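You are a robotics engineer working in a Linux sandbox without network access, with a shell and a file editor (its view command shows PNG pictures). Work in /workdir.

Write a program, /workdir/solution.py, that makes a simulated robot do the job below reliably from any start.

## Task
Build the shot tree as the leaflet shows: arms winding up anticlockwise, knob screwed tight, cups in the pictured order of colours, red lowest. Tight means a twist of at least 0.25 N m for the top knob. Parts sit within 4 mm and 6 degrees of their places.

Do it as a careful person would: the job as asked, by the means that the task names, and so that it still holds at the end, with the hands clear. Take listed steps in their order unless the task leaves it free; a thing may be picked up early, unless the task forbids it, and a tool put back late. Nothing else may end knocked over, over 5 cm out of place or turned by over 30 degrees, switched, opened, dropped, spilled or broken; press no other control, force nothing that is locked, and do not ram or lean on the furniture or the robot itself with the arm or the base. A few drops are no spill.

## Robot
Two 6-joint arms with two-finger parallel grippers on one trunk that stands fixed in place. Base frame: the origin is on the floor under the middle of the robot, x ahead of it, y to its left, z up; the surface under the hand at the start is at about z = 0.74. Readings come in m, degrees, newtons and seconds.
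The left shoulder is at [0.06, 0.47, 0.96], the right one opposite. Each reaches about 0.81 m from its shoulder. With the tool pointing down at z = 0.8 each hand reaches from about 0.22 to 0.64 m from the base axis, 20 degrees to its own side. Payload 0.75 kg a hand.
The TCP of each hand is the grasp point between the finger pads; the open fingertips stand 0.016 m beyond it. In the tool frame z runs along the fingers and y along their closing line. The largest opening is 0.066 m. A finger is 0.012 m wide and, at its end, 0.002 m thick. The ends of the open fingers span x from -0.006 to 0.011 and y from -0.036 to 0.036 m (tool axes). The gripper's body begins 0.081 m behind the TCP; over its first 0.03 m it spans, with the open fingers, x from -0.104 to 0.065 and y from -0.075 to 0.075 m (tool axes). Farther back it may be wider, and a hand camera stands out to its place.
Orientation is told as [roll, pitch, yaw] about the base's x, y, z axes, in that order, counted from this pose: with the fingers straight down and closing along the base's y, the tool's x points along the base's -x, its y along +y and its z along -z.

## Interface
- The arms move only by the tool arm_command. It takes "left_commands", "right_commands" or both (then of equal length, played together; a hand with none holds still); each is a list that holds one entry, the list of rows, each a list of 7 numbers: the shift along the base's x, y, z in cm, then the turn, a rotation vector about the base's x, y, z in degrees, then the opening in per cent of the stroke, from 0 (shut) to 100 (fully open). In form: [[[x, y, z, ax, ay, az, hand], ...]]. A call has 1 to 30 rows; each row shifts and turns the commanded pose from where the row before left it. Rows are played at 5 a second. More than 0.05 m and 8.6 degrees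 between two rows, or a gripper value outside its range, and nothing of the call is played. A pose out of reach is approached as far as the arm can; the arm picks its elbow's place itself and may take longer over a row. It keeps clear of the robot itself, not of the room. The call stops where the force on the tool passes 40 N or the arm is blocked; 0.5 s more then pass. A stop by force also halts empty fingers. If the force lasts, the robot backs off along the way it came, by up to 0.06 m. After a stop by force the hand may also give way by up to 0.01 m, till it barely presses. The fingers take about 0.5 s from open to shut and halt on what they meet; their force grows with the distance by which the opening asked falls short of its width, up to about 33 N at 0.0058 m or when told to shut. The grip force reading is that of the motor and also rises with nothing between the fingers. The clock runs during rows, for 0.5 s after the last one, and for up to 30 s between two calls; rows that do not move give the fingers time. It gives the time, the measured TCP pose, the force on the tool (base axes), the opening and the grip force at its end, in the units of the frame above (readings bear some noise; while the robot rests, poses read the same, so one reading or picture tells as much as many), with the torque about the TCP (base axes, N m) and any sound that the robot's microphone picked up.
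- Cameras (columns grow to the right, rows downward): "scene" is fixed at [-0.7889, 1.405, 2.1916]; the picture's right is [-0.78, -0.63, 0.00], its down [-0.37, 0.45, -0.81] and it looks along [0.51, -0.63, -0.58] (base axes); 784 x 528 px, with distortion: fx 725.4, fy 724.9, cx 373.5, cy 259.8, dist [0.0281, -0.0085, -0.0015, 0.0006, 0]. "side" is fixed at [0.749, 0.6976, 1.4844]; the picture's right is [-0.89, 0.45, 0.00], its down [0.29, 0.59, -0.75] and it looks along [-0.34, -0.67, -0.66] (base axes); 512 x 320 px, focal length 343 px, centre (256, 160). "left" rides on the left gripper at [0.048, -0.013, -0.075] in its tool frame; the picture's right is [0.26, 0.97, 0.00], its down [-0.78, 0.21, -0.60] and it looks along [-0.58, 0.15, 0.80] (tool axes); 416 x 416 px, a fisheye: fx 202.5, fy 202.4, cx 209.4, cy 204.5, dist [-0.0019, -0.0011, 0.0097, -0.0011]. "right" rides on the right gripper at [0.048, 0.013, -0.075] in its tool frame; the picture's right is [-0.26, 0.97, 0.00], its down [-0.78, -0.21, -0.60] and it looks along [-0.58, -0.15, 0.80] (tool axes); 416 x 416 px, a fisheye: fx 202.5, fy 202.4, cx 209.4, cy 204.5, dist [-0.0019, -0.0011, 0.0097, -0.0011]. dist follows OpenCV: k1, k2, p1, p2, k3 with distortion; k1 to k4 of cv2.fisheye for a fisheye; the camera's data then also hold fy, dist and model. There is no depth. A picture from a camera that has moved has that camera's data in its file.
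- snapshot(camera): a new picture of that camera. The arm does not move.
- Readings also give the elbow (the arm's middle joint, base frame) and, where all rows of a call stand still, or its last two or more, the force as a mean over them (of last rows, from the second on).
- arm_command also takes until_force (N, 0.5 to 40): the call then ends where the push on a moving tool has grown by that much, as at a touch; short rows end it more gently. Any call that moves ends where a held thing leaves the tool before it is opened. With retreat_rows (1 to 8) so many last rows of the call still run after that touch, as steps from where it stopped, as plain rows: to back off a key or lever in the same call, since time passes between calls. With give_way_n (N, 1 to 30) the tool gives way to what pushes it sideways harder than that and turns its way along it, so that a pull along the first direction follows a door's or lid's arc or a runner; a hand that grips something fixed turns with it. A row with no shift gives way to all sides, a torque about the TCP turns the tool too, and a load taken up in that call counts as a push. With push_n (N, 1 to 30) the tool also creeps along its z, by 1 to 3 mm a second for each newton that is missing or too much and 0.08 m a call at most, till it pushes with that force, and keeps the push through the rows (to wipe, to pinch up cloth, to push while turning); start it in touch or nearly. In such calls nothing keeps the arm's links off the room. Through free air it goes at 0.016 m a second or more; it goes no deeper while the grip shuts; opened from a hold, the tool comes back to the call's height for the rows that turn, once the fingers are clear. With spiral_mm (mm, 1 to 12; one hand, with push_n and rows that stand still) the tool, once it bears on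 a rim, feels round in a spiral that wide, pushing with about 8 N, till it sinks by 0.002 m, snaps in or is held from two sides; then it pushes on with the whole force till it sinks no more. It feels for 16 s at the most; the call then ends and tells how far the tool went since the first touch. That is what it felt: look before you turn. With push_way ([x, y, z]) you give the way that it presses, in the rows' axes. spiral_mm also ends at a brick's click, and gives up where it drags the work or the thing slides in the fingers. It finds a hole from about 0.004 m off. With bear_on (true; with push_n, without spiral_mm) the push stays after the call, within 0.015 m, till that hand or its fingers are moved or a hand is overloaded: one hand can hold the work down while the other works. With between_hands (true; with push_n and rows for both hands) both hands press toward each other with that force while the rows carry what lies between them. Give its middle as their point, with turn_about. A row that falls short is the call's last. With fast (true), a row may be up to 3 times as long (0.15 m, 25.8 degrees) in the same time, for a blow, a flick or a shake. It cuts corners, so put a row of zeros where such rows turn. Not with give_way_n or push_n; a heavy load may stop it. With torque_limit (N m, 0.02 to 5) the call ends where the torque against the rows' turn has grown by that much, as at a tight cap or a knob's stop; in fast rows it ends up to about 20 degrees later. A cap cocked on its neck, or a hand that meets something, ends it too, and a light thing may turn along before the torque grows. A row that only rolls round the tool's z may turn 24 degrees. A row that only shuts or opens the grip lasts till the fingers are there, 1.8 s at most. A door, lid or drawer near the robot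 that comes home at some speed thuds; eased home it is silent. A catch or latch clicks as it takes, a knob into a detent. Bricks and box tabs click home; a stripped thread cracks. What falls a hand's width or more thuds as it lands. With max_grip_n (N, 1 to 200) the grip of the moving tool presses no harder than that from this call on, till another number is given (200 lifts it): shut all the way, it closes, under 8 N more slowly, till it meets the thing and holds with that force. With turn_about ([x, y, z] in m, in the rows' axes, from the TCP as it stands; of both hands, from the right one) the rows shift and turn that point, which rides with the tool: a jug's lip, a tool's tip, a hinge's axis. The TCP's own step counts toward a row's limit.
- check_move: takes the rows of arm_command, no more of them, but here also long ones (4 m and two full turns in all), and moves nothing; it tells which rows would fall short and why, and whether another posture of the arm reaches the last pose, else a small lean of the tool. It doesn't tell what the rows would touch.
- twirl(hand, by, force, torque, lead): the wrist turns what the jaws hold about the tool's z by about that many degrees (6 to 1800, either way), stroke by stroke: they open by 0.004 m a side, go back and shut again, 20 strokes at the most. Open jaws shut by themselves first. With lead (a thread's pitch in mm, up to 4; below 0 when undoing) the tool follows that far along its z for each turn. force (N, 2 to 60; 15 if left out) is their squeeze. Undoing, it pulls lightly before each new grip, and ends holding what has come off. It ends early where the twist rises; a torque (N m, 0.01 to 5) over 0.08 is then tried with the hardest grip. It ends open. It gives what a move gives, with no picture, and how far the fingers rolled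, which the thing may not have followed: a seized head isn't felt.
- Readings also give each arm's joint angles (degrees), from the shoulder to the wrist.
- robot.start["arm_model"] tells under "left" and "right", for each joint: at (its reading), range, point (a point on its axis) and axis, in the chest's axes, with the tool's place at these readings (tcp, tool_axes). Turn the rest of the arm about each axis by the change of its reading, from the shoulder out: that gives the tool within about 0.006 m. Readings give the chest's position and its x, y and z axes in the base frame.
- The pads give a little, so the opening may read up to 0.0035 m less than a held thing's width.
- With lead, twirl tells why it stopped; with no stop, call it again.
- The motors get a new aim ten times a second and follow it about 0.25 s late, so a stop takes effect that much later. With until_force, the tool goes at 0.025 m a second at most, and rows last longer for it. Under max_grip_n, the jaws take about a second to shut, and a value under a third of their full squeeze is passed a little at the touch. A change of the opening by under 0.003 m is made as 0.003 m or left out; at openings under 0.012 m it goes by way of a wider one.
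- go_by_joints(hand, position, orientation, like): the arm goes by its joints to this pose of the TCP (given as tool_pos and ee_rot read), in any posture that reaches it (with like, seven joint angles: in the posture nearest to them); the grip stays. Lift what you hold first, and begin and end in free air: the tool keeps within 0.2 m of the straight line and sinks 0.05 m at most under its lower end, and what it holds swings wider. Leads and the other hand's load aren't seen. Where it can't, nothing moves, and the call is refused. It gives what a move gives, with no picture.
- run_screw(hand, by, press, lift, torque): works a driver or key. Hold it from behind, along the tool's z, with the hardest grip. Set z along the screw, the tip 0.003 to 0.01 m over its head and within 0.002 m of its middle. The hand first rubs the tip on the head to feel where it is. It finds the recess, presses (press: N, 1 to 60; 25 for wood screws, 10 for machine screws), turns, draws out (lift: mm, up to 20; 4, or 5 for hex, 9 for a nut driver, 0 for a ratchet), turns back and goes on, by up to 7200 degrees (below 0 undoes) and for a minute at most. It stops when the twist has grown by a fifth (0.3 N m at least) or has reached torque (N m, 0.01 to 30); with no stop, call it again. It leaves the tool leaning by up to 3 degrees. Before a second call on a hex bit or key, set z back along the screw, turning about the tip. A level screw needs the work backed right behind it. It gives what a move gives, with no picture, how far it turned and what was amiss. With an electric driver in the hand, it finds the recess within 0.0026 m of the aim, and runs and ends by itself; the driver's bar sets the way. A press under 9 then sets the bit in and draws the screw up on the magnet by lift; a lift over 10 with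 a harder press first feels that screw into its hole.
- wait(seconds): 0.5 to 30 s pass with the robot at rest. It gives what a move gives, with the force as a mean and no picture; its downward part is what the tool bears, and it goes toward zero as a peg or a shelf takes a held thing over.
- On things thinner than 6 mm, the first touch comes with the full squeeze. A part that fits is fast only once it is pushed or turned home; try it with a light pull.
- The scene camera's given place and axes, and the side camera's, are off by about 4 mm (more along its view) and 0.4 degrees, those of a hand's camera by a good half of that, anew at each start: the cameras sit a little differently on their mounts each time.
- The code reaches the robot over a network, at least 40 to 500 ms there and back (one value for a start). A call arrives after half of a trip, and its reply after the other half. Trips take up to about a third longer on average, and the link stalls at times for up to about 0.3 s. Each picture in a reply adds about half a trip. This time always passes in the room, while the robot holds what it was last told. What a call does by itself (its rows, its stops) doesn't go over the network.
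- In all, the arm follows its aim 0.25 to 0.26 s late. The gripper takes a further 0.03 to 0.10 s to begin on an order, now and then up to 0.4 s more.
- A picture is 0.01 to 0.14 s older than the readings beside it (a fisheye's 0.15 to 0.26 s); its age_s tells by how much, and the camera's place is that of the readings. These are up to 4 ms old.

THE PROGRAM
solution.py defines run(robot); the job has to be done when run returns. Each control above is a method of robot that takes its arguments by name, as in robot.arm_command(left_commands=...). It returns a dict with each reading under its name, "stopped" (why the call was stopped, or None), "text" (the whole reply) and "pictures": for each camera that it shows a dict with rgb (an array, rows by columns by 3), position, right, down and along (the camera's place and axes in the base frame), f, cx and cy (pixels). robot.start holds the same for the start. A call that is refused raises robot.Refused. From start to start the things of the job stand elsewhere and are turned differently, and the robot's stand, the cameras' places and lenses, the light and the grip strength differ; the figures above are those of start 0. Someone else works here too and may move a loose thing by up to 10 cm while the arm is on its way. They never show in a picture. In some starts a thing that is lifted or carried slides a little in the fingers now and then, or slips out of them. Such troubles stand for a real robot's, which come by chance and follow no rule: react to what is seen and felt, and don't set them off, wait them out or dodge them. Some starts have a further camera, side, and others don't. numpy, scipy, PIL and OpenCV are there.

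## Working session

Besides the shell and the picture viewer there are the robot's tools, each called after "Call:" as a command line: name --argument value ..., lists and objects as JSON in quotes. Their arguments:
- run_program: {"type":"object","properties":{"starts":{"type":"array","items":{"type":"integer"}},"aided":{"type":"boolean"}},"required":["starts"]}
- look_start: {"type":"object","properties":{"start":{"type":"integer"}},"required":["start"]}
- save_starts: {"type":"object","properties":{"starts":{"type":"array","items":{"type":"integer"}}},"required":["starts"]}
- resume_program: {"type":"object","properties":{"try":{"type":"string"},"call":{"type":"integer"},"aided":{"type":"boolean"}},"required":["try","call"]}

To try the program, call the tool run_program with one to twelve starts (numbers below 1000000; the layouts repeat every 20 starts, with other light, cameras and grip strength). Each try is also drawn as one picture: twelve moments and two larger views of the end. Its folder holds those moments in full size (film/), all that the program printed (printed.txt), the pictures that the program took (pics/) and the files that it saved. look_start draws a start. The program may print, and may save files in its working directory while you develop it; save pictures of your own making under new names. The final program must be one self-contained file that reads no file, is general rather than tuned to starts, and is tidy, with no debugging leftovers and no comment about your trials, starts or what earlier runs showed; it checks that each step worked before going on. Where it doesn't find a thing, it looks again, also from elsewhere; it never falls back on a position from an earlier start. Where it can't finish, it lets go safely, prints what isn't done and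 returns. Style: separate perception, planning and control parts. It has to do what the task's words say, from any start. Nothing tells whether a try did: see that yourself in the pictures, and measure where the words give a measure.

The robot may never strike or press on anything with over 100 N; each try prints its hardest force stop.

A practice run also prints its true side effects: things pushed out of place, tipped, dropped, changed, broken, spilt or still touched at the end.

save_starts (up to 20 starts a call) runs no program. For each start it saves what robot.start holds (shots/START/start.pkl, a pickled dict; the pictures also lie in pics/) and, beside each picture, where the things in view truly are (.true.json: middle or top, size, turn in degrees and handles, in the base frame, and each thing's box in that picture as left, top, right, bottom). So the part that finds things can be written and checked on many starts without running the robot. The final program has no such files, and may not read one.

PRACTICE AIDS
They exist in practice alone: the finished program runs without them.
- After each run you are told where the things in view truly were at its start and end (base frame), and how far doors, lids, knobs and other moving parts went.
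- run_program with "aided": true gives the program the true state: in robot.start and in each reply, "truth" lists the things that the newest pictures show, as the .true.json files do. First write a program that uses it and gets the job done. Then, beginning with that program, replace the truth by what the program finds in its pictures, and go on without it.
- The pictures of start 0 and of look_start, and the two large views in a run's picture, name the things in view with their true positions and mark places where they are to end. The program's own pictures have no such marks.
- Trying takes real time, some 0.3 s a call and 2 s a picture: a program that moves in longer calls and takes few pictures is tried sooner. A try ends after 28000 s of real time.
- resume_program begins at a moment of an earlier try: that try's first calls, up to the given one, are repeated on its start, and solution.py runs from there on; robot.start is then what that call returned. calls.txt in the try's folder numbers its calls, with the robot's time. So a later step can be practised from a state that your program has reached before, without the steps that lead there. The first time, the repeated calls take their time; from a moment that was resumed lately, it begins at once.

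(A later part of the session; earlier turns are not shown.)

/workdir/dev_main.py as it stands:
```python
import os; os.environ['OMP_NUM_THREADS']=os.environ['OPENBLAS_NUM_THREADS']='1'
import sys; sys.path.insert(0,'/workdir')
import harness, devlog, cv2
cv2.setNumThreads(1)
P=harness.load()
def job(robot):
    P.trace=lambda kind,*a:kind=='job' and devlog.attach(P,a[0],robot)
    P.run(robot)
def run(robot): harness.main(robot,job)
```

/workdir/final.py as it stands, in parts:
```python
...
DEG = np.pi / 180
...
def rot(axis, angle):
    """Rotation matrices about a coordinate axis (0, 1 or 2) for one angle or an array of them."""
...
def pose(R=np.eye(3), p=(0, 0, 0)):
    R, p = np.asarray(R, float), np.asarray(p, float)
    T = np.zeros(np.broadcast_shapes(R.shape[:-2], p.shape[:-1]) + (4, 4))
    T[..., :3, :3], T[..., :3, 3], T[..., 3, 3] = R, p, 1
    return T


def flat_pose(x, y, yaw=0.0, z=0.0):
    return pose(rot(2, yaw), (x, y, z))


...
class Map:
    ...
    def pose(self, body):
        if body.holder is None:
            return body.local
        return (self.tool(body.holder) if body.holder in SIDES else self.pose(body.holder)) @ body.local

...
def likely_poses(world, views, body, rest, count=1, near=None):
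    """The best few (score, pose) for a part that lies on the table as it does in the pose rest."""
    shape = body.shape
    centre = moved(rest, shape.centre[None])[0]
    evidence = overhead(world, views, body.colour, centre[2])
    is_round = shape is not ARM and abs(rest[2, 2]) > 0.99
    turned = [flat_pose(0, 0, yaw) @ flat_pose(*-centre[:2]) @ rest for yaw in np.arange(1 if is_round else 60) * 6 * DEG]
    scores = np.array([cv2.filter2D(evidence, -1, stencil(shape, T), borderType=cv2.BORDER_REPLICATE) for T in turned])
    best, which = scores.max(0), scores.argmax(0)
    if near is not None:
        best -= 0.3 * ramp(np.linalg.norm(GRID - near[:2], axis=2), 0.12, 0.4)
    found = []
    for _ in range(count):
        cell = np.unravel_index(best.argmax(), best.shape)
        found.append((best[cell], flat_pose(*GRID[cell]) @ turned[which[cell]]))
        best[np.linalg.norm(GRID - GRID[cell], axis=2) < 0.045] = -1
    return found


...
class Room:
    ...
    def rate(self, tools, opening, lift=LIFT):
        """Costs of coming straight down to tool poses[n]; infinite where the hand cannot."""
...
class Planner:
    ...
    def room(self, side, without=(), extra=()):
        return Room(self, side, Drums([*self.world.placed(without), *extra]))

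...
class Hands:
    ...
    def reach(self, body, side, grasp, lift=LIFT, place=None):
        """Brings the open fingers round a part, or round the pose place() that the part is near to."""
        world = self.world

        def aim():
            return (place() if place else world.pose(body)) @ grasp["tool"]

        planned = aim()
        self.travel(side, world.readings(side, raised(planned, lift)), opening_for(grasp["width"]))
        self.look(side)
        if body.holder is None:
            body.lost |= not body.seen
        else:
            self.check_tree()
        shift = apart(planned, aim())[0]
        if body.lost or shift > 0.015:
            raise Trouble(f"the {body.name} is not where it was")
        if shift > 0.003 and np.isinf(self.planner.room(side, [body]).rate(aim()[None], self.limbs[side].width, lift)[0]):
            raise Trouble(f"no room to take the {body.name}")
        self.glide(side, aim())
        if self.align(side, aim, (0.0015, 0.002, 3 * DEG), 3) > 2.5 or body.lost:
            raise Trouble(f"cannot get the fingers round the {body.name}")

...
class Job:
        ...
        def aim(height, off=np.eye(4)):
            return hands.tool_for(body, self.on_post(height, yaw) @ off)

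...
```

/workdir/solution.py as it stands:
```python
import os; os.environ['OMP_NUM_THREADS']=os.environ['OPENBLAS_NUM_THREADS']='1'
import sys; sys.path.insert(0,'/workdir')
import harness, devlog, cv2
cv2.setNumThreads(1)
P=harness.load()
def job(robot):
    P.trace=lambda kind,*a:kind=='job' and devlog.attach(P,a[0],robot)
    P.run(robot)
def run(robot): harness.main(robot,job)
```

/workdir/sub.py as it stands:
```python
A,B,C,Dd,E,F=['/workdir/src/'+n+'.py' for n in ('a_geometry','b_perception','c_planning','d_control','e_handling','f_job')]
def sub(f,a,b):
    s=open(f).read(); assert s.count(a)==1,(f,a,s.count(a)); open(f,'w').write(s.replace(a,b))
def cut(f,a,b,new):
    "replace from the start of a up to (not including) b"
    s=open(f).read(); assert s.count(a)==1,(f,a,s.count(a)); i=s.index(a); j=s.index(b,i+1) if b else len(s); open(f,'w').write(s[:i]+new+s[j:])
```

```bash
cd /workdir; cat src/f_job.py
```

```text
# ======================================================================================================
# The job
# ======================================================================================================

OVER_STUD = STUD_TOP + 0.022
HIGHEST_HANGING = 0.135  # an arm that sticks higher up is pushed down to here by the next one
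ON_STUD, KNOB_HOME = 0.2093, FIRST_SEAT + 8 * RING_HEIGHT  # the knob's bottom at both ends of the thread
# Heights of a part's bottom: where it meets the top, where it is pushed to and where it counts as on; the turn meanwhile.
Entry = namedtuple("Entry", "top aim past turn")
ONTO_POST = Entry(POST_TOP, POST_SHOULDER - 0.006, POST_SHOULDER - 0.0025, 0.0)
ONTO_STUD = Entry(STUD_TOP, ON_STUD - 0.001, STUD_TOP - 0.002, 55 * DEG)
SEATED, CLAMPED = spread((0.25, 0.25, 0.5), (0.6, 1.5, 2)), spread(0.25, (0.15, 0.15, 1))
TIGHT = 0.55  # N m as read, which leaves room for the joints' friction over the 0.25 N m that are asked for
# A weaker grip slips over the knurl before that; each ridge is a new try with all the twist that it can give.
LEAST_SLIP, SLIPPING_TURN = 0.32, 0.75 * TURN
LAST_STRETCH = 0.002
MOST_STEPS, MOST_TRIES = 70, 8


class Job:
    def __init__(self, robot):
        self.hands = Hands(robot)
        self.world, self.planner = self.hands.world, self.hands.planner
        self.tree = self.knob = None
        self.arms, self.cups, self.stack = [], [], []
        self.tight = False
        self.cleared = Counter()

    def on_post(self, height, yaw=0.0):
        return self.world.pose(self.tree) @ flat_pose(0, 0, yaw, height)

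    def in_tree(self, body):
        return invert(self.world.pose(self.tree)) @ self.world.pose(body)

    def jolted(self, shift, turn):
        """The tree has been touched, so it and its arms may have moved by some mm and degrees."""
        self.world.loosen(self.tree, spread((shift, shift, 0), (0, 0, turn)))
        for arm in self.stack if not self.tight else ():
            self.world.loosen(arm, spread((0, 0, shift / 4), turn))

    # ---- Getting to know the robot and the table ----

    def survey(self):
        hands, world = self.hands, self.world
        for side, limb in hands.limbs.items():
            start = forward(side, limb.q)[2]
            up = inverse(side, raised(start, max(0.31 - start[2, 3], 0)))
            limb.travel([up] if side == "right" else [up, mirrored(side, PARK)])
        views = []
        for side, limb in hands.limbs.items():
            for q in SURVEY:
                limb.travel([mirrored(side, q)])
                views.append(hands.picture(side))
            if side == "right":
                limb.travel([PARK])
        hands.active = "left"
        calibrate_roughly(world, views)
        rough = world.doubt.copy()
        find_parts(world, views)
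        for view in views:
            world.observe(view)
        self.tree, self.knob = world.bodies[0], world.bodies[-1]
        self.arms = [body for body in world.bodies if body.shape is ARM]
        self.cups = sorted((b for b in world.bodies if b.shape is CUP), key=lambda b: COLOUR_ORDER.index(b.colour))
        for body in world.bodies:
            self.planner.extent.include(body)
        world.move("right", hands.limbs["right"].q)
        if self.tree.lost:
            raise Trouble("cannot find the base with the post")
        close = self.sight_post()
        world.doubt = rough
        for body in world.bodies:
            if not body.lost:
                world.put(body, flat_pose(*body.local[:2, 3], yaw_of(body.local)), ON_TABLE)
        for view in views + close:
            world.observe(view)
        for side, limb in hands.limbs.items():
            world.move(side, limb.q)
        hands.find_lost()
        turn = flat_pose(0, 0, self.planner.tree_turn(self.tree, self.cups))
        world.put(self.tree, self.tree.local @ turn, spread((1, 1, 0.1), (0.05, 0.05, 0.7)))
        trace("step", "tree", self.tree.local[:2, 3] * 1000, yaw_of(self.tree.local) / DEG)

    def sight_post(self):
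        """Looks at the post from close by until it is plain how its facets are turned. Gives these views."""
        views = []
        for distance, steepness in ((0.13, 45), (0.12, 60), (0.14, 30)):
            for view in self.hands.view_from_above(self.on_post(0.185)[:3, 3], distance, steepness * DEG, 3):
                views.append(view)
                yaw = post_yaw(views, self.tree)
                if yaw is not None and len(views) > 1:
                    self.tree.local = flat_pose(*self.tree.local[:2, 3], yaw)
                    return views
        raise Trouble("cannot make out the post's facets")

    def find_tree(self):
        hands = self.hands
        views = list(hands.view_from_above(self.on_post(0.1)[:3, 3], 0.3, 65 * DEG, 3))
        if not find_tree(self.world, views):
            raise Trouble("cannot find the tree")
        if all(arm.hanging for arm in self.stack):
            self.sight_post()
            self.world.put(self.tree, self.tree.local, spread((2, 2, 0.1), (0.05, 0.05, 1)))
        hands.look(hands.active)
        trace("step", "tree now", self.tree.local[:2, 3] * 1000, yaw_of(self.tree.local) / DEG)

    def recover(self):
        """Empties the hands, finds what is lost and takes fallen parts off their heads."""
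        self.hands.free_hands()
        if self.tree.lost:
            self.find_tree()
        self.hands.find_lost()
        for body in self.world.loose():
            if tilt_of(body.local) > 135 * DEG and (move := self.planner.overturning(body)).side:
                self.hands.shift(body, move)

    def task_for(self, body):
        """The grasps with which a part can be set in its place, and that place."""
        if body.shape is ARM:
            level = len(self.stack)
            lowest = max(seat(level)[2, 3], 0.165)
            return THREADING_GRASPS, Goal(self.on_post(lowest, level * FACET)[None], OVER_STUD - lowest)
        if body.shape is KNOB:
            return SCREWING_GRASPS, Goal(all_round(self.on_post(ON_STUD)), KNOB_LIFT, clockwise(ONTO_STUD.turn))
        level = self.cups.index(body)
        arm = self.stack[level].local if level < len(self.stack) else seat(level)
        return GRASPS["cup"], Goal(all_round(self.on_post(0) @ arm @ IN_DISH), CUP_LIFT)

    def remoteness(self, body):
        """Level distance from the post's axis to a part."""
        balls = balls_of(body.shape)
        return (np.linalg.norm(moved(self.in_tree(body), balls[:, :3])[:, :2], axis=1) - balls[:, 3]).min()

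    def roofed(self, body, level):
        """Whether the arm of a level would be in the way of lifting a part."""
        balls = balls_of(body.shape)
        points = moved(raised(self.in_tree(body), np.linspace(0, LIFT + 0.02, 8)), balls[:, :3])
        return (Drums([(ARM, seat(level))]).distance(points) - balls[:, 3]).min() < 0.008

    def clear_away(self, body):
        """Takes a part to a place on the table where it is out of the way and easy to get at."""
        self.cleared[body] += 1
        leg = self.planner.relay(body, *self.task_for(body))
        if leg.side is None:
            raise Trouble(f"no way to clear the {body.name} away")
        self.hands.shift(body, leg)

    def uncover(self, body):
        for blocker in self.planner.blockers(body):
            if self.cleared[blocker] < 3:
                self.clear_away(blocker)

    def make_room(self):
        """Clears away the parts that the tree would grow into or shut in."""
        for body in self.world.loose():
            too_near = body.shape is not ARM and self.remoteness(body) < CROWN
            if self.cleared[body] < 3 and (too_near or self.planner.shut_in(body)):
                self.uncover(body)
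                self.clear_away(body)

    def fetch(self, body):
        self.uncover(body)
        return self.hands.bring(body, *self.task_for(body))

    def slip_on(self, body, side, yaw, entry):
        """Works a held part down over the post or the stud, with a wobble that grows from try to try."""
        hands = self.hands
        trace("step", "thread", len(self.stack))

        def aim(height, off=np.eye(4)):
            return hands.tool_for(body, self.on_post(height, yaw) @ off)

        hands.carry_to_tree(body, side, self.on_post(OVER_STUD, yaw))
        for attempt in range(6):
            hands.glide(side, aim(entry.top + 0.003), pace=0.008)
            hands.align(side, lambda: aim(entry.top + 0.003), (0.0008, 0.0025, 0.8 * DEG))
            hands.check_tree()
            turns = entry.turn * eased(4 + 2 * attempt + int(entry.turn / (4.5 * DEG)))
            steps = [(height, 0) for height in np.linspace(entry.top, entry.aim, 6)] + [(entry.aim, t) for t in turns]
            sizes = np.sin(np.linspace(0, np.pi, len(steps))) * attempt
            hands.trace_path(side, np.array([
                aim(height, flat_pose(0.5 * MM * size * np.cos(1.3 * k), 0.5 * MM * size * np.sin(1.3 * k),
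                                      0.7 * DEG * size * np.sin(0.9 * k) - turn))
                for k, ((height, turn), size) in enumerate(zip(steps, sizes))]), touching=True)
            self.jolted(0.2, 0.2)
            hands.look(side)
            trace("step", "threaded?", attempt, to_twist(invert(flat_pose(0, 0, yaw)) @ self.in_tree(body)) / np.r_[[MM] * 3, [DEG] * 3])
            if self.in_tree(body)[2, 3] < entry.past:
                return
            hands.rise(side, 0.01)
        hands.rise(side, 0.03)
        raise Trouble(f"the {body.name} does not go on")

    # ---- Arms ----

    def mount_arm(self):
        """Puts the next arm on the post."""
        def effort(arm):
            direct, access = self.planner.direct(arm, *self.task_for(arm)), self.planner.access(arm)
            urgency = 4 * self.roofed(arm, level) - 8 * min(self.remoteness(arm), 0.25)
            return min(direct.cost, 4 + access.cost) - urgency

        self.make_room()
        level = len(self.stack)
        arm = min((arm for arm in self.arms if arm not in self.stack), key=effort)
        for other in self.world.loose():
            if other is not arm and self.cleared[other] < 3 and self.roofed(other, level):
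                self.clear_away(other)
        side = self.fetch(arm).side
        self.slip_on(arm, side, level * FACET, ONTO_POST)
        self.lower(arm, side, level)
        if not arm.hanging:
            for below in range(level + 1):
                self.straighten(below)

    def lower(self, arm, side, level):
        """Guides a threaded arm down as far as the hand can follow; from there it slides or later arms push it."""
        hands, limb = self.hands, self.hands.limbs[side]
        home = seat(level)[2, 3]

        def aim(height):
            return hands.tool_for(arm, raised(self.on_post(0, level * FACET), height))

        heights = np.linspace(ONTO_POST.aim - 0.005, home - 0.001, 40)
        q = self.world.readings(side, aim(heights))
        self.stack.append(arm)
        gaps = self.planner.room(side, self.stack).clearance(q, opening_for(limb.width))
        free = within_limits(q) & (gaps > 0.003)
        lowest = heights[max(np.argmin(np.r_[free, False]) - 1, 0)]
        press, near_enough = (0.0015, 0.003) if free.all() else (0, 0.012)
        height, gained = self.in_tree(arm)[2, 3], 0.0
        try:
            for stage in range(1, 8):  # a stage is long only if the one before went well
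                if tilt_of(self.in_tree(arm)) > 2.5 * DEG:
                    hands.glide(side, aim(height), touching=True)  # a cocked ring would jam
                goal = max(height - 0.016 - 3 * max(gained, 0), lowest - press * stage)
                hands.glide(side, aim(goal), pace=0.006, touching=True)
                hands.look(side)
                gained, height = height - self.in_tree(arm)[2, 3], self.in_tree(arm)[2, 3]
                trace("step", "seat", height - home, height - goal, tilt_of(self.in_tree(arm)) / DEG)
                if height < lowest + near_enough:
                    break
        finally:
            hands.let_go(arm, side, seat(level), SEATED, self.tree)
        left = min(height, max(home + 0.01, HIGHEST_HANGING)) - home
        arm.hanging = left
        for below in self.stack:
            below.hanging = min(below.hanging, left) if left > 0.003 else 0.0
        hands.rise(side, OVER_STUD - height)
        self.jolted(0.4, 0.6)
        trace("step", "released at", height, left)

    def straighten(self, level):
        """Takes a seated arm to the middle of its play on the post, by shutting the fingers round its dish."""
        hands, arm = self.hands, self.stack[level]
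        off = yaw_of(invert(seat(level)) @ arm.local)
        trace("step", "straight?", level, off / DEG, np.sqrt(self.world.doubt[arm.slot, arm.slot][5, 5]) / DEG)
        if abs(off) < 1.5 * DEG:
            return

        def place():
            return self.on_post(0) @ seat(level)

        cost, side, grasp, _ = self.planner.direct(arm, STRAIGHTENING_GRASPS, Goal(place()[None], CUP_LIFT), False)
        if cost > 4:
            return
        hands.reach(arm, side, grasp, CUP_LIFT, place)
        hands.limbs[side].grip(0, 4)
        hands.let_go(arm, side, seat(level), SEATED, self.tree)
        for above in self.stack[level + 1:]:
            above.local = flat_pose(0, 0, -off) @ above.local
            self.world.loosen(above, spread(0, (0, 0, 2)))
        hands.rise(side, CUP_LIFT)
        self.jolted(0.3, 0.3)
        hands.look(side)
        trace("step", "straightened", np.array([yaw_of(invert(seat(k)) @ a.local) / DEG for k, a in enumerate(self.stack)]))

    # ---- Knob ----

    def start_knob(self):
        """Sets the knob over the stud. Let go of there, it sinks onto the start of the thread."""
        hands, knob = self.hands, self.knob
        self.tight = False
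        _, side, _, planned = self.fetch(knob)
        self.slip_on(knob, side, yaw_of(invert(self.on_post(0)) @ planned), ONTO_STUD)
        hands.let_go(knob, side, flat_pose(0, 0, 0, ON_STUD), spread((0.2, 0.2, 1), 0.3), self.tree)
        hands.rise(side, KNOB_LIFT)

    def screw_knob(self):
        """Turns the knob down in strokes about the post until it is tight."""
        hands, knob = self.hands, self.knob
        arc, (_, side, grasp, _) = self.planner.stroke(knob)
        trace("step", "arc", arc / DEG)
        if side is None:
            raise Trouble("no hand can turn the knob")

        def aim(turn=0.0, press=0.0):
            return self.world.pose(knob) @ flat_pose(0, 0, -turn, -THREAD_PITCH * turn / TURN - press) @ grasp["tool"]

        hands.reach(knob, side, grasp, KNOB_LIFT)
        limb, resists, tight, slipped = hands.limbs[side], False, False, 0.0
        for _ in range(int(10 * TURN / arc)):
            limb.grip(0, SQUEEZE["knob"])
            knob.lost = abs(limb.width - 2 * KNOB_RADIUS) > 0.004
            if knob.lost:
                raise Trouble("the knob is not on the stud")
            if resists or knob.local[2, 3] < KNOB_HOME + LAST_STRETCH:
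                turn, twist, slips = self.tighten(side, aim, arc)
                slipped += slips * turn
                resists, tight = slips or twist > TIGHT / 2, twist > TIGHT or slipped > SLIPPING_TURN
            else:
                path = np.array([aim(turn, 0.001) for turn in arc * eased(int(arc / (5 * DEG)))])
                limb.follow(self.world.readings(side, path), touching=True, torque_limit=0.15)
                turn, resists = arc, bool(limb.stopped)
                trace("step", "stroke", limb.stopped, limb.twist(), limb.width)
            limb.grip(opening_for(2 * KNOB_RADIUS))
            self.world.move(side, limb.q)
            knob.local[2, 3] = max(knob.local[2, 3] - THREAD_PITCH * turn / TURN, KNOB_HOME)
            self.world.loosen(knob, spread((0, 0, 0.25), 0))
            self.jolted(0.5, 0.4)
            hands.glide(side, aim(), turn_pace=7 * DEG)
            hands.align(side, aim, (0.0012, 0.002, 3 * DEG), 0 if tight else 3)
            trace("step", "knob at", knob.local[2, 3] * 1000, "tree", self.tree.local[:2, 3] * 1000, yaw_of(self.tree.local) / DEG, "top arm", to_twist(self.stack[-1].local @ invert(seat(7)))[3:] / DEG)
            if tight:
                break
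        hands.rise(side, KNOB_LIFT)
        if not tight or knob.local[2, 3] > KNOB_HOME + 0.003:
            raise Trouble("the knob is not down and tight")
        self.tight = True
        for level, arm in enumerate(self.stack):  # they drooped in their play and are now pressed flat
            self.world.put(arm, flat_pose(0, 0, yaw_of(arm.local), seat(level)[2, 3]), CLAMPED, self.tree)
            arm.hanging = 0.0

    def tighten(self, side, aim, arc):
        """Turns the gripped knob in small steps. Gives the turn, the last twist and whether the fingers slipped."""
        limb = self.hands.limbs[side]
        turn, twists, widths = 0.0, [0.0], [limb.width]
        while turn < arc and np.mean(twists[-2:]) <= TIGHT:
            turn += np.interp(twists[-1], (0.2, 0.4), (8, 3)) * DEG
            self.hands.glide(side, aim(turn, 0.004), touching=True)  # pressing down keeps the base from walking
            twists.append(limb.twist())
            widths.append(limb.width)
            if np.linalg.norm((self.world.tool(side) - aim(turn))[:2, 3]) > 0.005:
                self.jolted(4, 3)
                break
        trace("step", "twists", np.array(twists[1:]), turn / DEG, np.ptp(widths) * 1000)
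        return turn, np.mean(twists[-2:]), max(twists) > LEAST_SLIP and np.ptp(widths) > 0.0006

    # ---- Cups ----

    def in_dish(self, level):
        """Pose of a level's cup, from its place in the dish."""
        return invert(self.world.pose(self.stack[level]) @ IN_DISH) @ self.world.pose(self.cups[level])

    def is_set(self, level):
        cup, off = self.cups[level], self.in_dish(level)
        return not cup.lost and np.hypot(*off[:2, 3]) < 0.0035 and abs(off[2, 3]) < 0.003 and tilt_of(off) < 5 * DEG

    def set_cup(self, level):
        hands, cup, arm = self.hands, self.cups[level], self.stack[level]
        _, side, _, planned = self.fetch(cup)
        place = IN_DISH @ flat_pose(0, 0, yaw_of(invert(self.world.pose(arm)) @ planned))

        def aim(height):
            return hands.tool_for(cup, self.world.pose(arm) @ raised(place, height))

        over_rim = DISH_HEIGHT - DISH_FLOOR + 0.005
        hands.carry_to_tree(cup, side, self.world.pose(arm) @ raised(place, CUP_LIFT))
        for _ in range(4):
            hands.glide(side, aim(over_rim), pace=0.008)
            hands.align(side, lambda: aim(over_rim), (0.001, 0.0025, 1.5 * DEG))
            hands.set_down(cup, side, aim(-0.001))
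            self.jolted(0.1, 0.1)
            hands.look(side)
            off = self.in_dish(level)
            trace("step", "cup in?", off[:3, 3] * 1000, tilt_of(off) / DEG)
            if off[2, 3] + CUP_FOOT * tilt_of(off) < 0.006:
                break
        else:
            hands.rise(side, CUP_LIFT)
            raise Trouble(f"the {cup.name} does not go into its dish")
        hands.let_go(cup, side, place, spread((1.2, 1.2, 0.7), 1), arm)
        hands.rise(side, CUP_LIFT)
        hands.look(side)
        cup.lost |= not cup.seen
        trace("step", "cup set", self.in_dish(level)[:3, 3] * 1000, tilt_of(self.in_dish(level)) / DEG)

    # ---- The whole ----

    def to_do(self):
        """The steps that are still open, in their order, each with what it is to bring about."""
        steps = [(f"arm {level + 1} on the post", self.mount_arm) for level in range(len(self.stack), 8)]
        if self.knob.holder is not self.tree:
            steps.append(("knob on the stud", self.start_knob))
        if self.knob.holder is not self.tree or not self.tight:
            steps.append(("knob tight", self.screw_knob))
        return steps + [(f"{cup.name} in its dish", partial(self.set_cup, level)) for level, cup in enumerate(self.cups)
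                        if level >= len(self.stack) or not self.is_set(level)]

    def inspect(self):
        """Looks at the whole tree once more, and gives the steps that turn out to be open."""
        list(self.hands.view_from_above(self.on_post(0.12)[:3, 3], 0.3, 55 * DEG, 2))
        trace("step", "final", np.array([yaw_of(invert(seat(k)) @ a.local) / DEG for k, a in enumerate(self.stack)]), np.array([np.hypot(*self.in_dish(k)[:2, 3]) * 1000 for k in range(8)]))
        return self.to_do()

    def build(self):
        hands, before, in_vain = self.hands, np.inf, 0
        self.survey()
        for _ in range(MOST_STEPS):
            steps = self.to_do() or self.inspect()
            before, in_vain = len(steps), 0 if len(steps) < before else in_vain + 1
            if not steps or in_vain >= MOST_TRIES:
                break
            try:
                self.recover()
                for _, step in self.to_do()[:1]:
                    trace("step", "=====", _)
                    step()
            except Trouble as trouble:
                trace("step", "TROUBLE", trouble)
                print("Setback:", trouble)
                self.planner.shunned[hands.active].append(self.world.tool(hands.active))


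def run(robot):
    job = Job(robot)
    trace("job", job)
    try:
        job.build()
    except (Trouble, robot.Refused) as trouble:
        print("Stopping:", trouble)
    job.hands.withdraw()
    undone = [name for name, _ in job.to_do()] if job.knob else ["the whole tree"]
    print("Not done: " + ", ".join(undone) if undone else "The shot tree is built.")
```

```bash
cd /workdir; cat > e5.py <<'EOF'
from sub import *
sub(B,'''    turned = [flat_pose(0, 0, yaw) @ flat_pose(*-centre[:2]) @ rest for yaw in np.arange(1 if is_round else 60) * 6 * DEG]
''','''    turned = pose(rot(2, np.arange(1 if is_round else 60) * 6 * DEG)) @ flat_pose(*-centre[:2]) @ rest
''')
sub(E,'''        if shift > 0.003 and np.isinf(self.planner.room(side, [body]).rate(aim()[None], self.limbs[side].width, lift)[0]):
''','''        room = self.planner.room(side, [body])
        if shift > 0.003 and np.isinf(room.rate(aim()[None], self.limbs[side].width, lift)[0]):
''')
sub(F,'''# Heights of a part's bottom: where it meets the top, where it is pushed to and where it counts as on; the turn meanwhile.
''','''# Heights of a part's bottom where it meets the top, is pushed to and counts as on; the turn that it is given there.
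''')
EOF
PYTHONPATH=. python3 e5.py; python3 build.py | tail -1; cp -r src old/src_031; cat harness.py; cat devlog.py; cmp solution.py dev_main.py
```

```text
lines 2162 long: []
import pickle,sys,glob,time,traceback,types,cv2,numpy as np
np.set_printoptions(precision=2,suppress=True,linewidth=200)
def load(parts='*',root='/workdir/src'):
    m=types.ModuleType('prog'); sys.modules['prog']=m; m.trace=lambda *a:None
    for f in sorted(glob.glob(root+'/'+parts+'_*.py')): exec(compile(open(f).read(),f,'exec'),m.__dict__)
    return m
def slim(r):
    r=dict(r); r.pop('arm_model',None)
    r['pictures']={c:dict(p,rgb=cv2.imencode('.png',p['rgb'])[1]) for c,p in (r.get('pictures') or {}).items()}
    return r
def fat(r):
    r=dict(r); r['pictures']={c:dict(p,rgb=cv2.imdecode(p['rgb'],1)) for c,p in r['pictures'].items()}
    return r
class Recorder:
    def __init__(s,robot):
        s.robot=robot; s.start=robot.start; s.Refused=robot.Refused; s.log=[]; s.file=open('log.pkl','wb'); s.keep('start',{},robot.start)
    def keep(s,name,k,r): s.log.append(0); pickle.dump((name,k,slim(r)),s.file); s.file.flush(); s.time=r.get('time_s',getattr(s,'__dict__').get('time'))
    def __getattr__(s,name):
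        def call(**k):
            r=getattr(s.robot,name)(**k); s.keep(name,k,r); return r
        return call
def main(robot,f):
    rec=Recorder(robot); out=sys.stdout; sys.stdout=open('out.txt','w',buffering=1); t=time.time(); c=time.process_time()
    try: f(rec)
    except Exception: traceback.print_exc(file=sys.stdout); print(traceback.format_exc()[-600:],file=out)
    finally:
        sys.stdout.close(); sys.stdout=out; print(''.join(l for l in open('out.txt') if l.startswith(('Setback','Stopping','Not done','The shot','While')))[-900:],end='')
        print('calls',len(rec.log),'real',round(time.time()-t),'cpu',round(time.process_time()-c))
def log(run,start=None):
    f=open(glob.glob('/workdir/runs/%03d_start%s'%(run,'*' if start is None else start))[0]+'/log.pkl','rb'); L=[]
    while f.peek(1): L.append(pickle.load(f))
    return L[0] if isinstance(L[0],list) else L
import numpy as np,pickle,cv2,os
def attach(P,job,rec=None,draw=True):
    D=P.DEG; fits=[]; W=job.world; os.makedirs('ov',exist_ok=True)
    def n(): return len(rec.log)-1 if rec else 0
    def trace(kind,*a):
        if kind=='force': a[0].force=a[1]
        elif kind=='fit':
            v,b,e,share,f=a; T=P.invert(v.camera)@W.pose(b)@P.from_twist(f.twist); fits.append((b,share,f,v.project(P.moved(T,e.points)),v))
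        elif kind=='look':
            v=a[0]; F=[f for f in fits if f[4] is v]; fits.clear()
            print('   look c%d'%n(),' '.join('%s%s:%.2f/%.2f/%d'%(b.name[:3],'*' if b.holder in P.SIDES else '',s,f.quality,f.surprise) for b,s,f,_,_ in F if b.holder in P.SIDES or b.shape is P.TREE or f.quality<0.6 or f.surprise>15),'n',len(F),*['LOST '+b.name for b in W.bodies if b.lost])
            if draw:
                im=cv2.resize(np.clip(v.tone[:,:,::-1]*185,0,255).astype(np.uint8),None,fx=2,fy=2,interpolation=cv2.INTER_CUBIC)
                for b,s,f,px,_ in F:
                    for p in px: cv2.circle(im,(int(round(p[0]*2+.5)),int(round(p[1]*2+.5))),1,(0,255,0) if b.seen else (0,0,255),-1)
                cv2.imwrite('ov/%04d.jpg'%n(),im,[1,88])
        elif kind=='travel': print('   travel c%d'%n(),a[0][0],a[1]/D)
        elif kind=='path':
            T=W.tool(a[0]); L=job.hands.limbs[a[0]]; print('   path c%d'%n(),a[0][0],'at',T[:3,3]*1000,'err',(T[:3,3]-a[1][:3,3])*1000,P.to_twist(P.pose(T[:3,:3]@a[1][:3,:3].T))[3:]/D,'F',L.force,'T',L.torque,'w %.1f'%(L.width*1000))
        elif kind=='align': print('   align',a[0]/[1e-3,1e-3,D])
        elif kind=='found': a[1]<0.45 and print('weak',a[0],a[1])
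        elif kind=='yaw': print('yaw',((a[0]-a[0].min())[::2]*1000).round().astype(int))
        elif kind=='step':
            o=[]
            for x in a:
                if getattr(x,'dtype',None)==P.Grasp: T=x['tool']; x='tilt %d %s az %d%s cost %.1f'%(round(np.arccos(-T[2,2])/D),'top' if T[2,0]>0 else 'below',round(np.arctan2(T[1,2],T[0,2])/D),' dish' if T[0,3]>0.05 else '',x['cost'])
                o.append(round(float(x),4) if isinstance(x,float) else x)
            print('c%d'%n(),*o)
        else: print('  ',kind,*a)
    P.trace=trace
```

Call:
run_program --starts '[403,404,405,406,407,408,413,417,419]'

```text
start 403: the program ran to its end; ended at 1446 s after 755 calls; force stops 0; side effects: none; picture: runs/031_start403/film.png
truly, at the start (base frame, m): tree arm middle [0.531, 0.466, 0.75], turned -10.0 degrees; red shot cup middle [0.326, -0.337, 0.768], turned 44.0 degrees; tree arm middle [0.301, -0.17, 0.75], turned 100.0 degrees; orange shot cup middle [0.353, 0.327, 0.768], turned -166.0 degrees; tree arm middle [0.497, 0.187, 0.75], turned 180.0 degrees; yellow shot cup middle [0.64, -0.306, 0.768], turned 135.0 degrees; tree arm middle [0.392, -0.221, 0.75], turned -90.0 degrees; green shot cup middle [0.514, 0.272, 0.768], turned -33.0 degrees; tree arm middle [0.624, 0.049, 0.75], turned 98.0 degrees; teal shot cup middle [0.562, -0.331, 0.768], turned 158.0 degrees; tree arm middle [0.502, -0.203, 0.75], turned -79.0 degrees; blue shot cup middle [0.715, 0.393, 0.768], turned 38.0 degrees; tree arm middle [0.68, 0.196, 0.75], turned 35.0 degrees; purple shot cup middle [0.459, -0.498, 0.768], turned -66.0 degrees; tree arm middle [0.607, -0.173, 0.75], turned 99.0 degrees; pink shot cup middle [0.311, 0.435, 0.768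], turned -18.0 degrees
truly, at the end (base frame, m): tree arm middle [0.517, -0.012, 0.91], turned -2.0 degrees; red shot cup middle [0.467, 0.087, 0.806], turned -45.0 degrees; tree arm middle [0.414, -0.009, 0.826], turned 179.0 degrees; orange shot cup middle [0.398, 0.058, 0.827], turned 30.0 degrees; tree arm middle [0.465, -0.062, 0.868], turned -91.0 degrees; yellow shot cup middle [0.368, -0.008, 0.848], turned 135.0 degrees; tree arm middle [0.466, 0.041, 0.784], turned 89.0 degrees; green shot cup middle [0.394, -0.078, 0.869], turned -108.0 degrees; tree arm middle [0.503, 0.024, 0.931], turned 42.0 degrees; teal shot cup middle [0.465, -0.108, 0.89], turned 157.0 degrees; tree arm middle [0.428, -0.046, 0.847], turned -136.0 degrees; blue shot cup middle [0.534, -0.082, 0.911], turned 89.0 degrees; tree arm middle [0.501, -0.048, 0.889], turned -47.0 degrees; purple shot cup middle [0.564, -0.013, 0.932], turned 143.0 degrees; tree arm middle [0.429, 0.026, 0.805], turned 135.0 degrees; pink shot cup middle [0.538, 0.055, 0.953], turned -139.0 degrees
The shot tree is built.
calls 756 real 1891 cpu 52

start 404: the program ran to its end; ended at 1267 s after 645 calls; force stops 0; side effects: none; picture: runs/031_start404/film.png
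truly, at the start (base frame, m): tree arm middle [0.278, 0.239, 0.75], turned -96.0 degrees; red shot cup middle [0.297, -0.514, 0.768], turned -164.0 degrees; tree arm middle [0.265, -0.369, 0.75], turned -92.0 degrees; orange shot cup middle [0.595, 0.28, 0.768], turned 106.0 degrees; tree arm middle [0.265, -0.032, 0.75], turned 125.0 degrees; yellow shot cup middle [0.596, -0.437, 0.768], turned 35.0 degrees; tree arm middle [0.335, -0.242, 0.75], turned -88.0 degrees; green shot cup middle [0.377, 0.272, 0.768], turned 137.0 degrees; tree arm middle [0.382, 0.122, 0.75], turned -106.0 degrees; teal shot cup middle [0.557, -0.326, 0.768], turned -97.0 degrees; tree arm middle [0.453, -0.35, 0.75], turned -123.0 degrees; blue shot cup middle [0.677, 0.13, 0.768], turned -40.0 degrees; tree arm middle [0.498, 0.118, 0.75], turned -97.0 degrees; purple shot cup middle [0.572, -0.525, 0.768], turned 39.0 degrees; tree arm middle [0.404, -0.539, 0.75], turned -96.0 degrees; pink shot cup middle [0.346, 0.379, 0.768], turned 132.0 degrees
truly, at the end (base frame, m): tree arm middle [0.452, -0.024, 0.931], turned 44.0 degrees; red shot cup middle [0.416, 0.038, 0.806], turned 121.0 degrees; tree arm middle [0.364, -0.06, 0.826], turned 180.0 degrees; orange shot cup middle [0.347, 0.01, 0.827], turned -16.0 degrees; tree arm middle [0.451, -0.097, 0.889], turned -47.0 degrees; yellow shot cup middle [0.318, -0.061, 0.848], turned -71.0 degrees; tree arm middle [0.379, -0.023, 0.805], turned 134.0 degrees; green shot cup middle [0.345, -0.128, 0.869], turned 61.0 degrees; tree arm middle [0.416, -0.009, 0.784], turned 90.0 degrees; teal shot cup middle [0.414, -0.158, 0.89], turned -143.0 degrees; tree arm middle [0.467, -0.061, 0.91], turned -2.0 degrees; blue shot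 cup middle [0.483, -0.131, 0.911], turned -162.0 degrees; tree arm middle [0.415, -0.112, 0.868], turned -91.0 degrees; purple shot cup middle [0.513, -0.063, 0.932], turned 36.0 degrees; tree arm middle [0.379, -0.096, 0.847], turned -136.0 degrees; pink shot cup middle [0.486, 0.007, 0.953], turned 25.0 degrees
Setback: the arm is not where it was
The shot tree is built.
calls 646 real 1526 cpu 44

start 405: the program ran to its end; ended at 1500 s after 852 calls; force stops 0; side effects: none; picture: runs/031_start405/film.png
truly, at the start (base frame, m): tree arm middle [0.307, -0.034, 0.75], turned -117.0 degrees; red shot cup middle [0.313, -0.499, 0.768], turned 66.0 degrees; tree arm middle [0.465, -0.276, 0.75], turned -68.0 degrees; orange shot cup middle [0.289, 0.235, 0.768], turned -87.0 degrees; tree arm middle [0.516, 0.229, 0.75], turned -7.0 degrees; yellow shot cup middle [0.507, -0.422, 0.768], turned -35.0 degrees; tree arm middle [0.356, -0.301, 0.75], turned -79.0 degrees; green shot cup middle [0.531, 0.118, 0.768], turned -58.0 degrees; tree arm middle [0.664, 0.17, 0.75], turned -103.0 degrees; teal shot cup middle [0.498, -0.516, 0.768], turned -97.0 degrees; tree arm middle [0.623, -0.003, 0.75], turned 82.0 degrees; blue shot cup middle [0.474, 0.306, 0.768], turned 16.0 degrees; tree arm middle [0.541, 0.439, 0.75], turned -164.0 degrees; purple shot cup middle [0.396, -0.505, 0.768], turned -132.0 degrees; tree arm middle [0.568, -0.279, 0.75], turned -91.0 degrees; pink shot cup middle [0.299, 0.092, 0.768], turned 165.0 degrees
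truly, at the end (base frame, m): tree arm middle [0.502, -0.097, 0.847], turned -45.0 degrees; red shot cup middle [0.368, -0.058, 0.806], turned 155.0 degrees; tree arm middle [0.414, -0.059, 0.784], turned 179.0 degrees; orange shot cup middle [0.396, -0.129, 0.827], turned 76.0 degrees; tree arm middle [0.517, -0.061, 0.868], turned -1.0 degrees; yellow shot cup middle [0.465, -0.158, 0.848], turned -84.0 degrees; tree arm middle [0.465, -0.112, 0.826], turned -91.0 degrees; green shot cup middle [0.535, -0.13, 0.869], turned 6.0 degrees; tree arm middle [0.467, -0.009, 0.91], turned 88.0 degrees; teal shot cup middle [0.565, -0.061, 0.89], turned 127.0 degrees; tree arm middle [0.43, -0.023, 0.931], turned 133.0 degrees; blue shot cup middle [0.537, 0.008, 0.911], turned -61.0 degrees; tree arm middle [0.503, -0.025, 0.889], turned 43.0 degrees; purple shot cup middle [0.469, 0.037, 0.932], turned 77.0 degrees; tree arm middle [0.429, -0.096, 0.805], turned -136.0 degrees; pink shot cup middle [0.399, 0.01, 0.953], turned -6.0 degrees
Setback: the arm slipped out of the left hand
The shot tree is built.
calls 853 real 1910 cpu 62

start 406: the program ran to its end; ended at 1452 s after 804 calls; force stops 0; side effects: none; picture: runs/031_start406/film.png
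truly, at the start (base frame, m): tree arm middle [0.365, 0.28, 0.75], turned -179.0 degrees; red shot cup middle [0.617, -0.356, 0.768], turned 123.0 degrees; tree arm middle [0.312, -0.252, 0.75], turned -67.0 degrees; orange shot cup middle [0.392, 0.383, 0.768], turned -112.0 degrees; tree arm middle [0.297, 0.035, 0.75], turned -132.0 degrees; yellow shot cup middle [0.491, -0.407, 0.768], turned 173.0 degrees; tree arm middle [0.414, -0.261, 0.75], turned 96.0 degrees; green shot cup middle [0.318, 0.388, 0.768], turned 67.0 degrees; tree arm middle [0.499, 0.168, 0.75], turned 78.0 degrees; teal shot cup middle [0.508, -0.215, 0.768], turned 9.0 degrees; tree arm middle [0.529, -0.285, 0.75], turned 0.0 degrees; blue shot cup middle [0.32, 0.169, 0.768], turned -136.0 degrees; tree arm middle [0.61, 0.14, 0.75], turned 76.0 degrees; purple shot cup middle [0.331, -0.383, 0.768], turned 116.0 degrees; tree arm middle [0.643, -0.106, 0.75], turned -111.0 degrees; pink shot cup middle [0.523, 0.373, 0.768], turned -130.0 degrees
truly, at the end (base frame, m): tree arm middle [0.465, -0.062, 0.826], turned -91.0 degrees; red shot cup middle [0.368, -0.01, 0.806], turned 167.0 degrees; tree arm middle [0.517, -0.012, 0.868], turned -2.0 degrees; orange shot cup middle [0.395, -0.08, 0.827], turned 113.0 degrees; tree arm middle [0.467, 0.041, 0.91], turned 88.0 degrees; yellow shot cup middle [0.465, -0.108, 0.848], turned 127.0 degrees; tree arm middle [0.429, -0.046, 0.805], turned -136.0 degrees; green shot cup middle [0.533, -0.08, 0.869], turned -159.0 degrees; tree arm middle [0.414, -0.01, 0.784], turned 179.0 degrees; teal shot cup middle [0.564, -0.013, 0.89], turned 8.0 degrees; tree arm middle [0.501, -0.047, 0.847], turned -46.0 degrees; blue shot cup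 middle [0.538, 0.056, 0.911], turned 162.0 degrees; tree arm middle [0.503, 0.025, 0.889], turned 43.0 degrees; purple shot cup middle [0.47, 0.088, 0.932], turned 54.0 degrees; tree arm middle [0.43, 0.027, 0.931], turned 133.0 degrees; pink shot cup middle [0.398, 0.062, 0.953], turned 79.0 degrees
Setback: the arm is not where it was
The shot tree is built.
calls 805 real 1916 cpu 57

start 407: the program ran to its end; ended at 1777 s after 758 calls; force stops 0; side effects: none; picture: runs/031_start407/film.png
truly, at the start (base frame, m): tree arm middle [0.334, 0.055, 0.75], turned -87.0 degrees; red shot cup middle [0.474, -0.42, 0.768], turned -105.0 degrees; tree arm middle [0.315, -0.308, 0.75], turned -104.0 degrees; orange shot cup middle [0.638, 0.216, 0.768], turned -128.0 degrees; tree arm middle [0.507, 0.338, 0.75], turned 85.0 degrees; yellow shot cup middle [0.541, -0.515, 0.768], turned 73.0 degrees; tree arm middle [0.403, -0.301, 0.75], turned 89.0 degrees; green shot cup middle [0.683, 0.326, 0.768], turned -113.0 degrees; tree arm middle [0.481, 0.166, 0.75], turned 102.0 degrees; teal shot cup middle [0.306, -0.449, 0.768], turned -9.0 degrees; tree arm middle [0.676, -0.105, 0.75], turned 4.0 degrees; blue shot cup middle [0.642, 0.133, 0.768], turned 124.0 degrees; tree arm middle [0.546, 0.025, 0.75], turned 169.0 degrees; purple shot cup middle [0.387, -0.52, 0.768], turned -5.0 degrees; tree arm middle [0.51, -0.294, 0.75], turned -112.0 degrees; pink shot cup middle [0.383, 0.363, 0.768], turned -16.0 degrees
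truly, at the end (base frame, m): tree arm middle [0.501, -0.147, 0.868], turned -46.0 degrees; red shot cup middle [0.395, -0.041, 0.806], turned 156.0 degrees; tree arm middle [0.429, -0.146, 0.826], turned -135.0 degrees; orange shot cup middle [0.366, -0.111, 0.827], turned 157.0 degrees; tree arm middle [0.517, -0.111, 0.889], turned -2.0 degrees; yellow shot cup middle [0.397, -0.179, 0.848], turned -4.0 degrees; tree arm middle [0.414, -0.11, 0.805], turned -180.0 degrees; green shot cup middle [0.465, -0.208, 0.869], turned -99.0 degrees; tree arm middle [0.503, -0.074, 0.91], turned 43.0 degrees; teal shot cup middle [0.536, -0.18, 0.89], turned -39.0 degrees; tree arm middle [0.465, -0.161, 0.847], turned -91.0 degrees; blue shot cup middle [0.564, -0.113, 0.911], turned -162.0 degrees; tree arm middle [0.467, -0.058, 0.931], turned 88.0 degrees; purple shot cup middle [0.537, -0.042, 0.932], turned 158.0 degrees; tree arm middle [0.429, -0.074, 0.784], turned 136.0 degrees; pink shot cup middle [0.47, -0.012, 0.953], turned -107.0 degrees
Setback: the arm is not where it was
Setback: the arm is not where it was
Setback: the arm slipped out of the left hand
The shot tree is built.
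calls 759 real 2237 cpu 60

start 408: the program ran to its end; ended at 1409 s after 725 calls; force stops 0; side effects: none; picture: runs/031_start408/film.png
truly, at the start (base frame, m): tree arm middle [0.495, 0.404, 0.75], turned 98.0 degrees; red shot cup middle [0.561, -0.229, 0.768], turned 177.0 degrees; tree arm middle [0.332, -0.419, 0.75], turned 3.0 degrees; orange shot cup middle [0.328, 0.339, 0.768], turned -80.0 degrees; tree arm middle [0.636, 0.416, 0.75], turned 103.0 degrees; yellow shot cup middle [0.327, -0.282, 0.768], turned 56.0 degrees; tree arm middle [0.512, -0.129, 0.75], turned 1.0 degrees; green shot cup middle [0.409, 0.264, 0.768], turned 58.0 degrees; tree arm middle [0.485, 0.192, 0.75], turned 87.0 degrees; teal shot cup middle [0.639, -0.299, 0.768], turned -25.0 degrees; tree arm middle [0.452, -0.213, 0.75], turned -22.0 degrees; blue shot cup middle [0.613, 0.242, 0.768], turned -132.0 degrees; tree arm middle [0.623, 0.101, 0.75], turned -65.0 degrees; purple shot cup middle [0.502, -0.372, 0.768], turned -4.0 degrees; tree arm middle [0.64, -0.18, 0.75], turned 78.0 degrees; pink shot cup middle [0.383, 0.125, 0.768], turned 174.0 degrees
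truly, at the end (base frame, m): tree arm middle [0.517, -0.01, 0.868], turned 0.0 degrees; red shot cup middle [0.367, -0.01, 0.806], turned 103.0 degrees; tree arm middle [0.501, -0.047, 0.847], turned -45.0 degrees; orange shot cup middle [0.396, -0.08, 0.827], turned -154.0 degrees; tree arm middle [0.502, 0.026, 0.889], turned 44.0 degrees; yellow shot cup middle [0.465, -0.107, 0.848], turned -34.0 degrees; tree arm middle [0.465, -0.061, 0.826], turned -90.0 degrees; green shot cup middle [0.534, -0.079, 0.869], turned 73.0 degrees; tree arm middle [0.414, -0.01, 0.784], turned 180.0 degrees; teal shot cup middle [0.564, -0.01, 0.89], turned -9.0 degrees; tree arm middle [0.429, -0.046, 0.805], turned -135.0 degrees; blue shot cup middle [0.537, 0.057, 0.911], turned 137.0 degrees; tree arm middle [0.466, 0.041, 0.91], turned 89.0 degrees; purple shot cup middle [0.467, 0.088, 0.932], turned -19.0 degrees; tree arm middle [0.429, 0.026, 0.931], turned 135.0 degrees; pink shot cup middle [0.397, 0.059, 0.953], turned -52.0 degrees
The shot tree is built.
calls 726 real 1709 cpu 52

start 413: the program ran to its end; ended at 1393 s after 767 calls; force stops 0; side effects: none; picture: runs/031_start413/film.png
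truly, at the start (base frame, m): tree arm middle [0.332, 0.288, 0.75], turned 23.0 degrees; red shot cup middle [0.429, -0.375, 0.768], turned 9.0 degrees; tree arm middle [0.307, -0.153, 0.75], turned 66.0 degrees; orange shot cup middle [0.308, 0.407, 0.768], turned -117.0 degrees; tree arm middle [0.318, 0.035, 0.75], turned -78.0 degrees; yellow shot cup middle [0.56, -0.429, 0.768], turned 56.0 degrees; tree arm middle [0.417, -0.217, 0.75], turned -91.0 degrees; green shot cup middle [0.468, 0.37, 0.768], turned -164.0 degrees; tree arm middle [0.489, 0.219, 0.75], turned 91.0 degrees; teal shot cup middle [0.429, -0.499, 0.768], turned -28.0 degrees; tree arm middle [0.532, -0.248, 0.75], turned -114.0 degrees; blue shot cup middle [0.545, 0.406, 0.768], turned 86.0 degrees; tree arm middle [0.609, 0.268, 0.75], turned -44.0 degrees; purple shot cup middle [0.34, -0.33, 0.768], turned 157.0 degrees; tree arm middle [0.648, -0.031, 0.75], turned 50.0 degrees; pink shot cup middle [0.655, 0.14, 0.768], turned 44.0 degrees
truly, at the end (base frame, m): tree arm middle [0.503, 0.025, 0.931], turned 42.0 degrees; red shot cup middle [0.468, 0.088, 0.806], turned -21.0 degrees; tree arm middle [0.414, -0.009, 0.826], turned 179.0 degrees; orange shot cup middle [0.397, 0.059, 0.827], turned 63.0 degrees; tree arm middle [0.466, 0.041, 0.784], turned 89.0 degrees; yellow shot cup middle [0.368, -0.008, 0.848], turned 26.0 degrees; tree arm middle [0.429, 0.027, 0.805], turned 134.0 degrees; green shot cup middle [0.395, -0.079, 0.869], turned 107.0 degrees; tree arm middle [0.428, -0.046, 0.847], turned -136.0 degrees; teal shot cup middle [0.464, -0.108, 0.89], turned -76.0 degrees; tree arm middle [0.464, -0.062, 0.868], turned -92.0 degrees; blue shot cup middle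 [0.531, -0.083, 0.911], turned 128.0 degrees; tree arm middle [0.5, -0.048, 0.889], turned -47.0 degrees; purple shot cup middle [0.564, -0.013, 0.932], turned 140.0 degrees; tree arm middle [0.517, -0.012, 0.91], turned -3.0 degrees; pink shot cup middle [0.537, 0.055, 0.953], turned 28.0 degrees
The shot tree is built.
calls 768 real 1920 cpu 54

start 417: the program ran to its end; ended at 1394 s after 815 calls; force stops 0; side effects: none; picture: runs/031_start417/film.png
truly, at the start (base frame, m): tree arm middle [0.305, 0.285, 0.75], turned -85.0 degrees; red shot cup middle [0.539, -0.325, 0.768], turned 71.0 degrees; tree arm middle [0.292, -0.219, 0.75], turned -84.0 degrees; orange shot cup middle [0.393, 0.364, 0.768], turned -179.0 degrees; tree arm middle [0.659, 0.075, 0.75], turned 20.0 degrees; yellow shot cup middle [0.287, -0.343, 0.768], turned 159.0 degrees; tree arm middle [0.421, -0.254, 0.75], turned -63.0 degrees; green shot cup middle [0.529, 0.42, 0.768], turned 132.0 degrees; tree arm middle [0.668, 0.251, 0.75], turned 91.0 degrees; teal shot cup middle [0.561, -0.413, 0.768], turned 106.0 degrees; tree arm middle [0.313, -0.033, 0.75], turned 60.0 degrees; blue shot cup middle [0.407, 0.163, 0.768], turned 104.0 degrees; tree arm middle [0.508, 0.222, 0.75], turned 112.0 degrees; purple shot cup middle [0.411, -0.388, 0.768], turned -138.0 degrees; tree arm middle [0.63, -0.162, 0.75], turned -101.0 degrees; pink shot cup middle [0.645, 0.398, 0.768], turned -107.0 degrees
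truly, at the end (base frame, m): tree arm middle [0.465, -0.061, 0.868], turned -91.0 degrees; red shot cup middle [0.467, 0.088, 0.806], turned 166.0 degrees; tree arm middle [0.429, -0.046, 0.847], turned -136.0 degrees; orange shot cup middle [0.397, 0.059, 0.827], turned 15.0 degrees; tree arm middle [0.517, -0.012, 0.91], turned -2.0 degrees; yellow shot cup middle [0.367, -0.009, 0.848], turned 72.0 degrees; tree arm middle [0.414, -0.01, 0.826], turned 180.0 degrees; green shot cup middle [0.396, -0.08, 0.869], turned 42.0 degrees; tree arm middle [0.503, 0.025, 0.931], turned 43.0 degrees; teal shot cup middle [0.464, -0.106, 0.89], turned 60.0 degrees; tree arm middle [0.466, 0.042, 0.784], turned 90.0 degrees; blue shot cup middle [0.533, -0.081, 0.911], turned 134.0 degrees; tree arm middle [0.43, 0.027, 0.805], turned 134.0 degrees; purple shot cup middle [0.563, -0.015, 0.932], turned -142.0 degrees; tree arm middle [0.501, -0.047, 0.889], turned -47.0 degrees; pink shot cup middle [0.538, 0.056, 0.953], turned 175.0 degrees
Setback: cannot get the fingers round the arm
The shot tree is built.
calls 816 real 1888 cpu 56

start 419: the program ran to its end; ended at 1658 s after 766 calls; force stops 0; side effects: none; picture: runs/031_start419/film.png
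truly, at the start (base frame, m): tree arm middle [0.291, 0.208, 0.75], turned 95.0 degrees; red shot cup middle [0.309, -0.353, 0.768], turned -102.0 degrees; tree arm middle [0.282, -0.052, 0.75], turned 113.0 degrees; orange shot cup middle [0.468, 0.137, 0.768], turned 45.0 degrees; tree arm middle [0.472, 0.27, 0.75], turned 161.0 degrees; yellow shot cup middle [0.608, -0.307, 0.768], turned -174.0 degrees; tree arm middle [0.37, -0.228, 0.75], turned -73.0 degrees; green shot cup middle [0.307, 0.448, 0.768], turned -35.0 degrees; tree arm middle [0.703, 0.353, 0.75], turned 154.0 degrees; teal shot cup middle [0.504, -0.404, 0.768], turned -2.0 degrees; tree arm middle [0.494, -0.269, 0.75], turned -50.0 degrees; blue shot cup middle [0.709, 0.155, 0.768], turned -100.0 degrees; tree arm middle [0.583, 0.082, 0.75], turned -92.0 degrees; purple shot cup middle [0.406, -0.5, 0.768], turned 46.0 degrees; tree arm middle [0.617, -0.126, 0.75], turned -82.0 degrees; pink shot cup middle [0.474, 0.451, 0.768], turned 153.0 degrees
truly, at the end (base frame, m): tree arm middle [0.517, -0.011, 0.91], turned -2.0 degrees; red shot cup middle [0.467, 0.089, 0.806], turned -176.0 degrees; tree arm middle [0.466, 0.042, 0.784], turned 90.0 degrees; orange shot cup middle [0.396, 0.059, 0.827], turned -73.0 degrees; tree arm middle [0.501, -0.047, 0.889], turned -47.0 degrees; yellow shot cup middle [0.366, -0.009, 0.848], turned -175.0 degrees; tree arm middle [0.429, 0.027, 0.805], turned 135.0 degrees; green shot cup middle [0.395, -0.079, 0.869], turned -155.0 degrees; tree arm middle [0.503, 0.026, 0.931], turned 43.0 degrees; teal shot cup middle [0.464, -0.108, 0.89], turned -64.0 degrees; tree arm middle [0.414, -0.009, 0.826], turned 180.0 degrees; blue shot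 cup middle [0.534, -0.08, 0.911], turned 79.0 degrees; tree arm middle [0.429, -0.045, 0.847], turned -136.0 degrees; purple shot cup middle [0.564, -0.013, 0.932], turned -44.0 degrees; tree arm middle [0.465, -0.061, 0.868], turned -91.0 degrees; pink shot cup middle [0.537, 0.057, 0.953], turned 33.0 degrees
Setback: cannot get the fingers round the arm
The shot tree is built.
calls 767 real 2059 cpu 56
```

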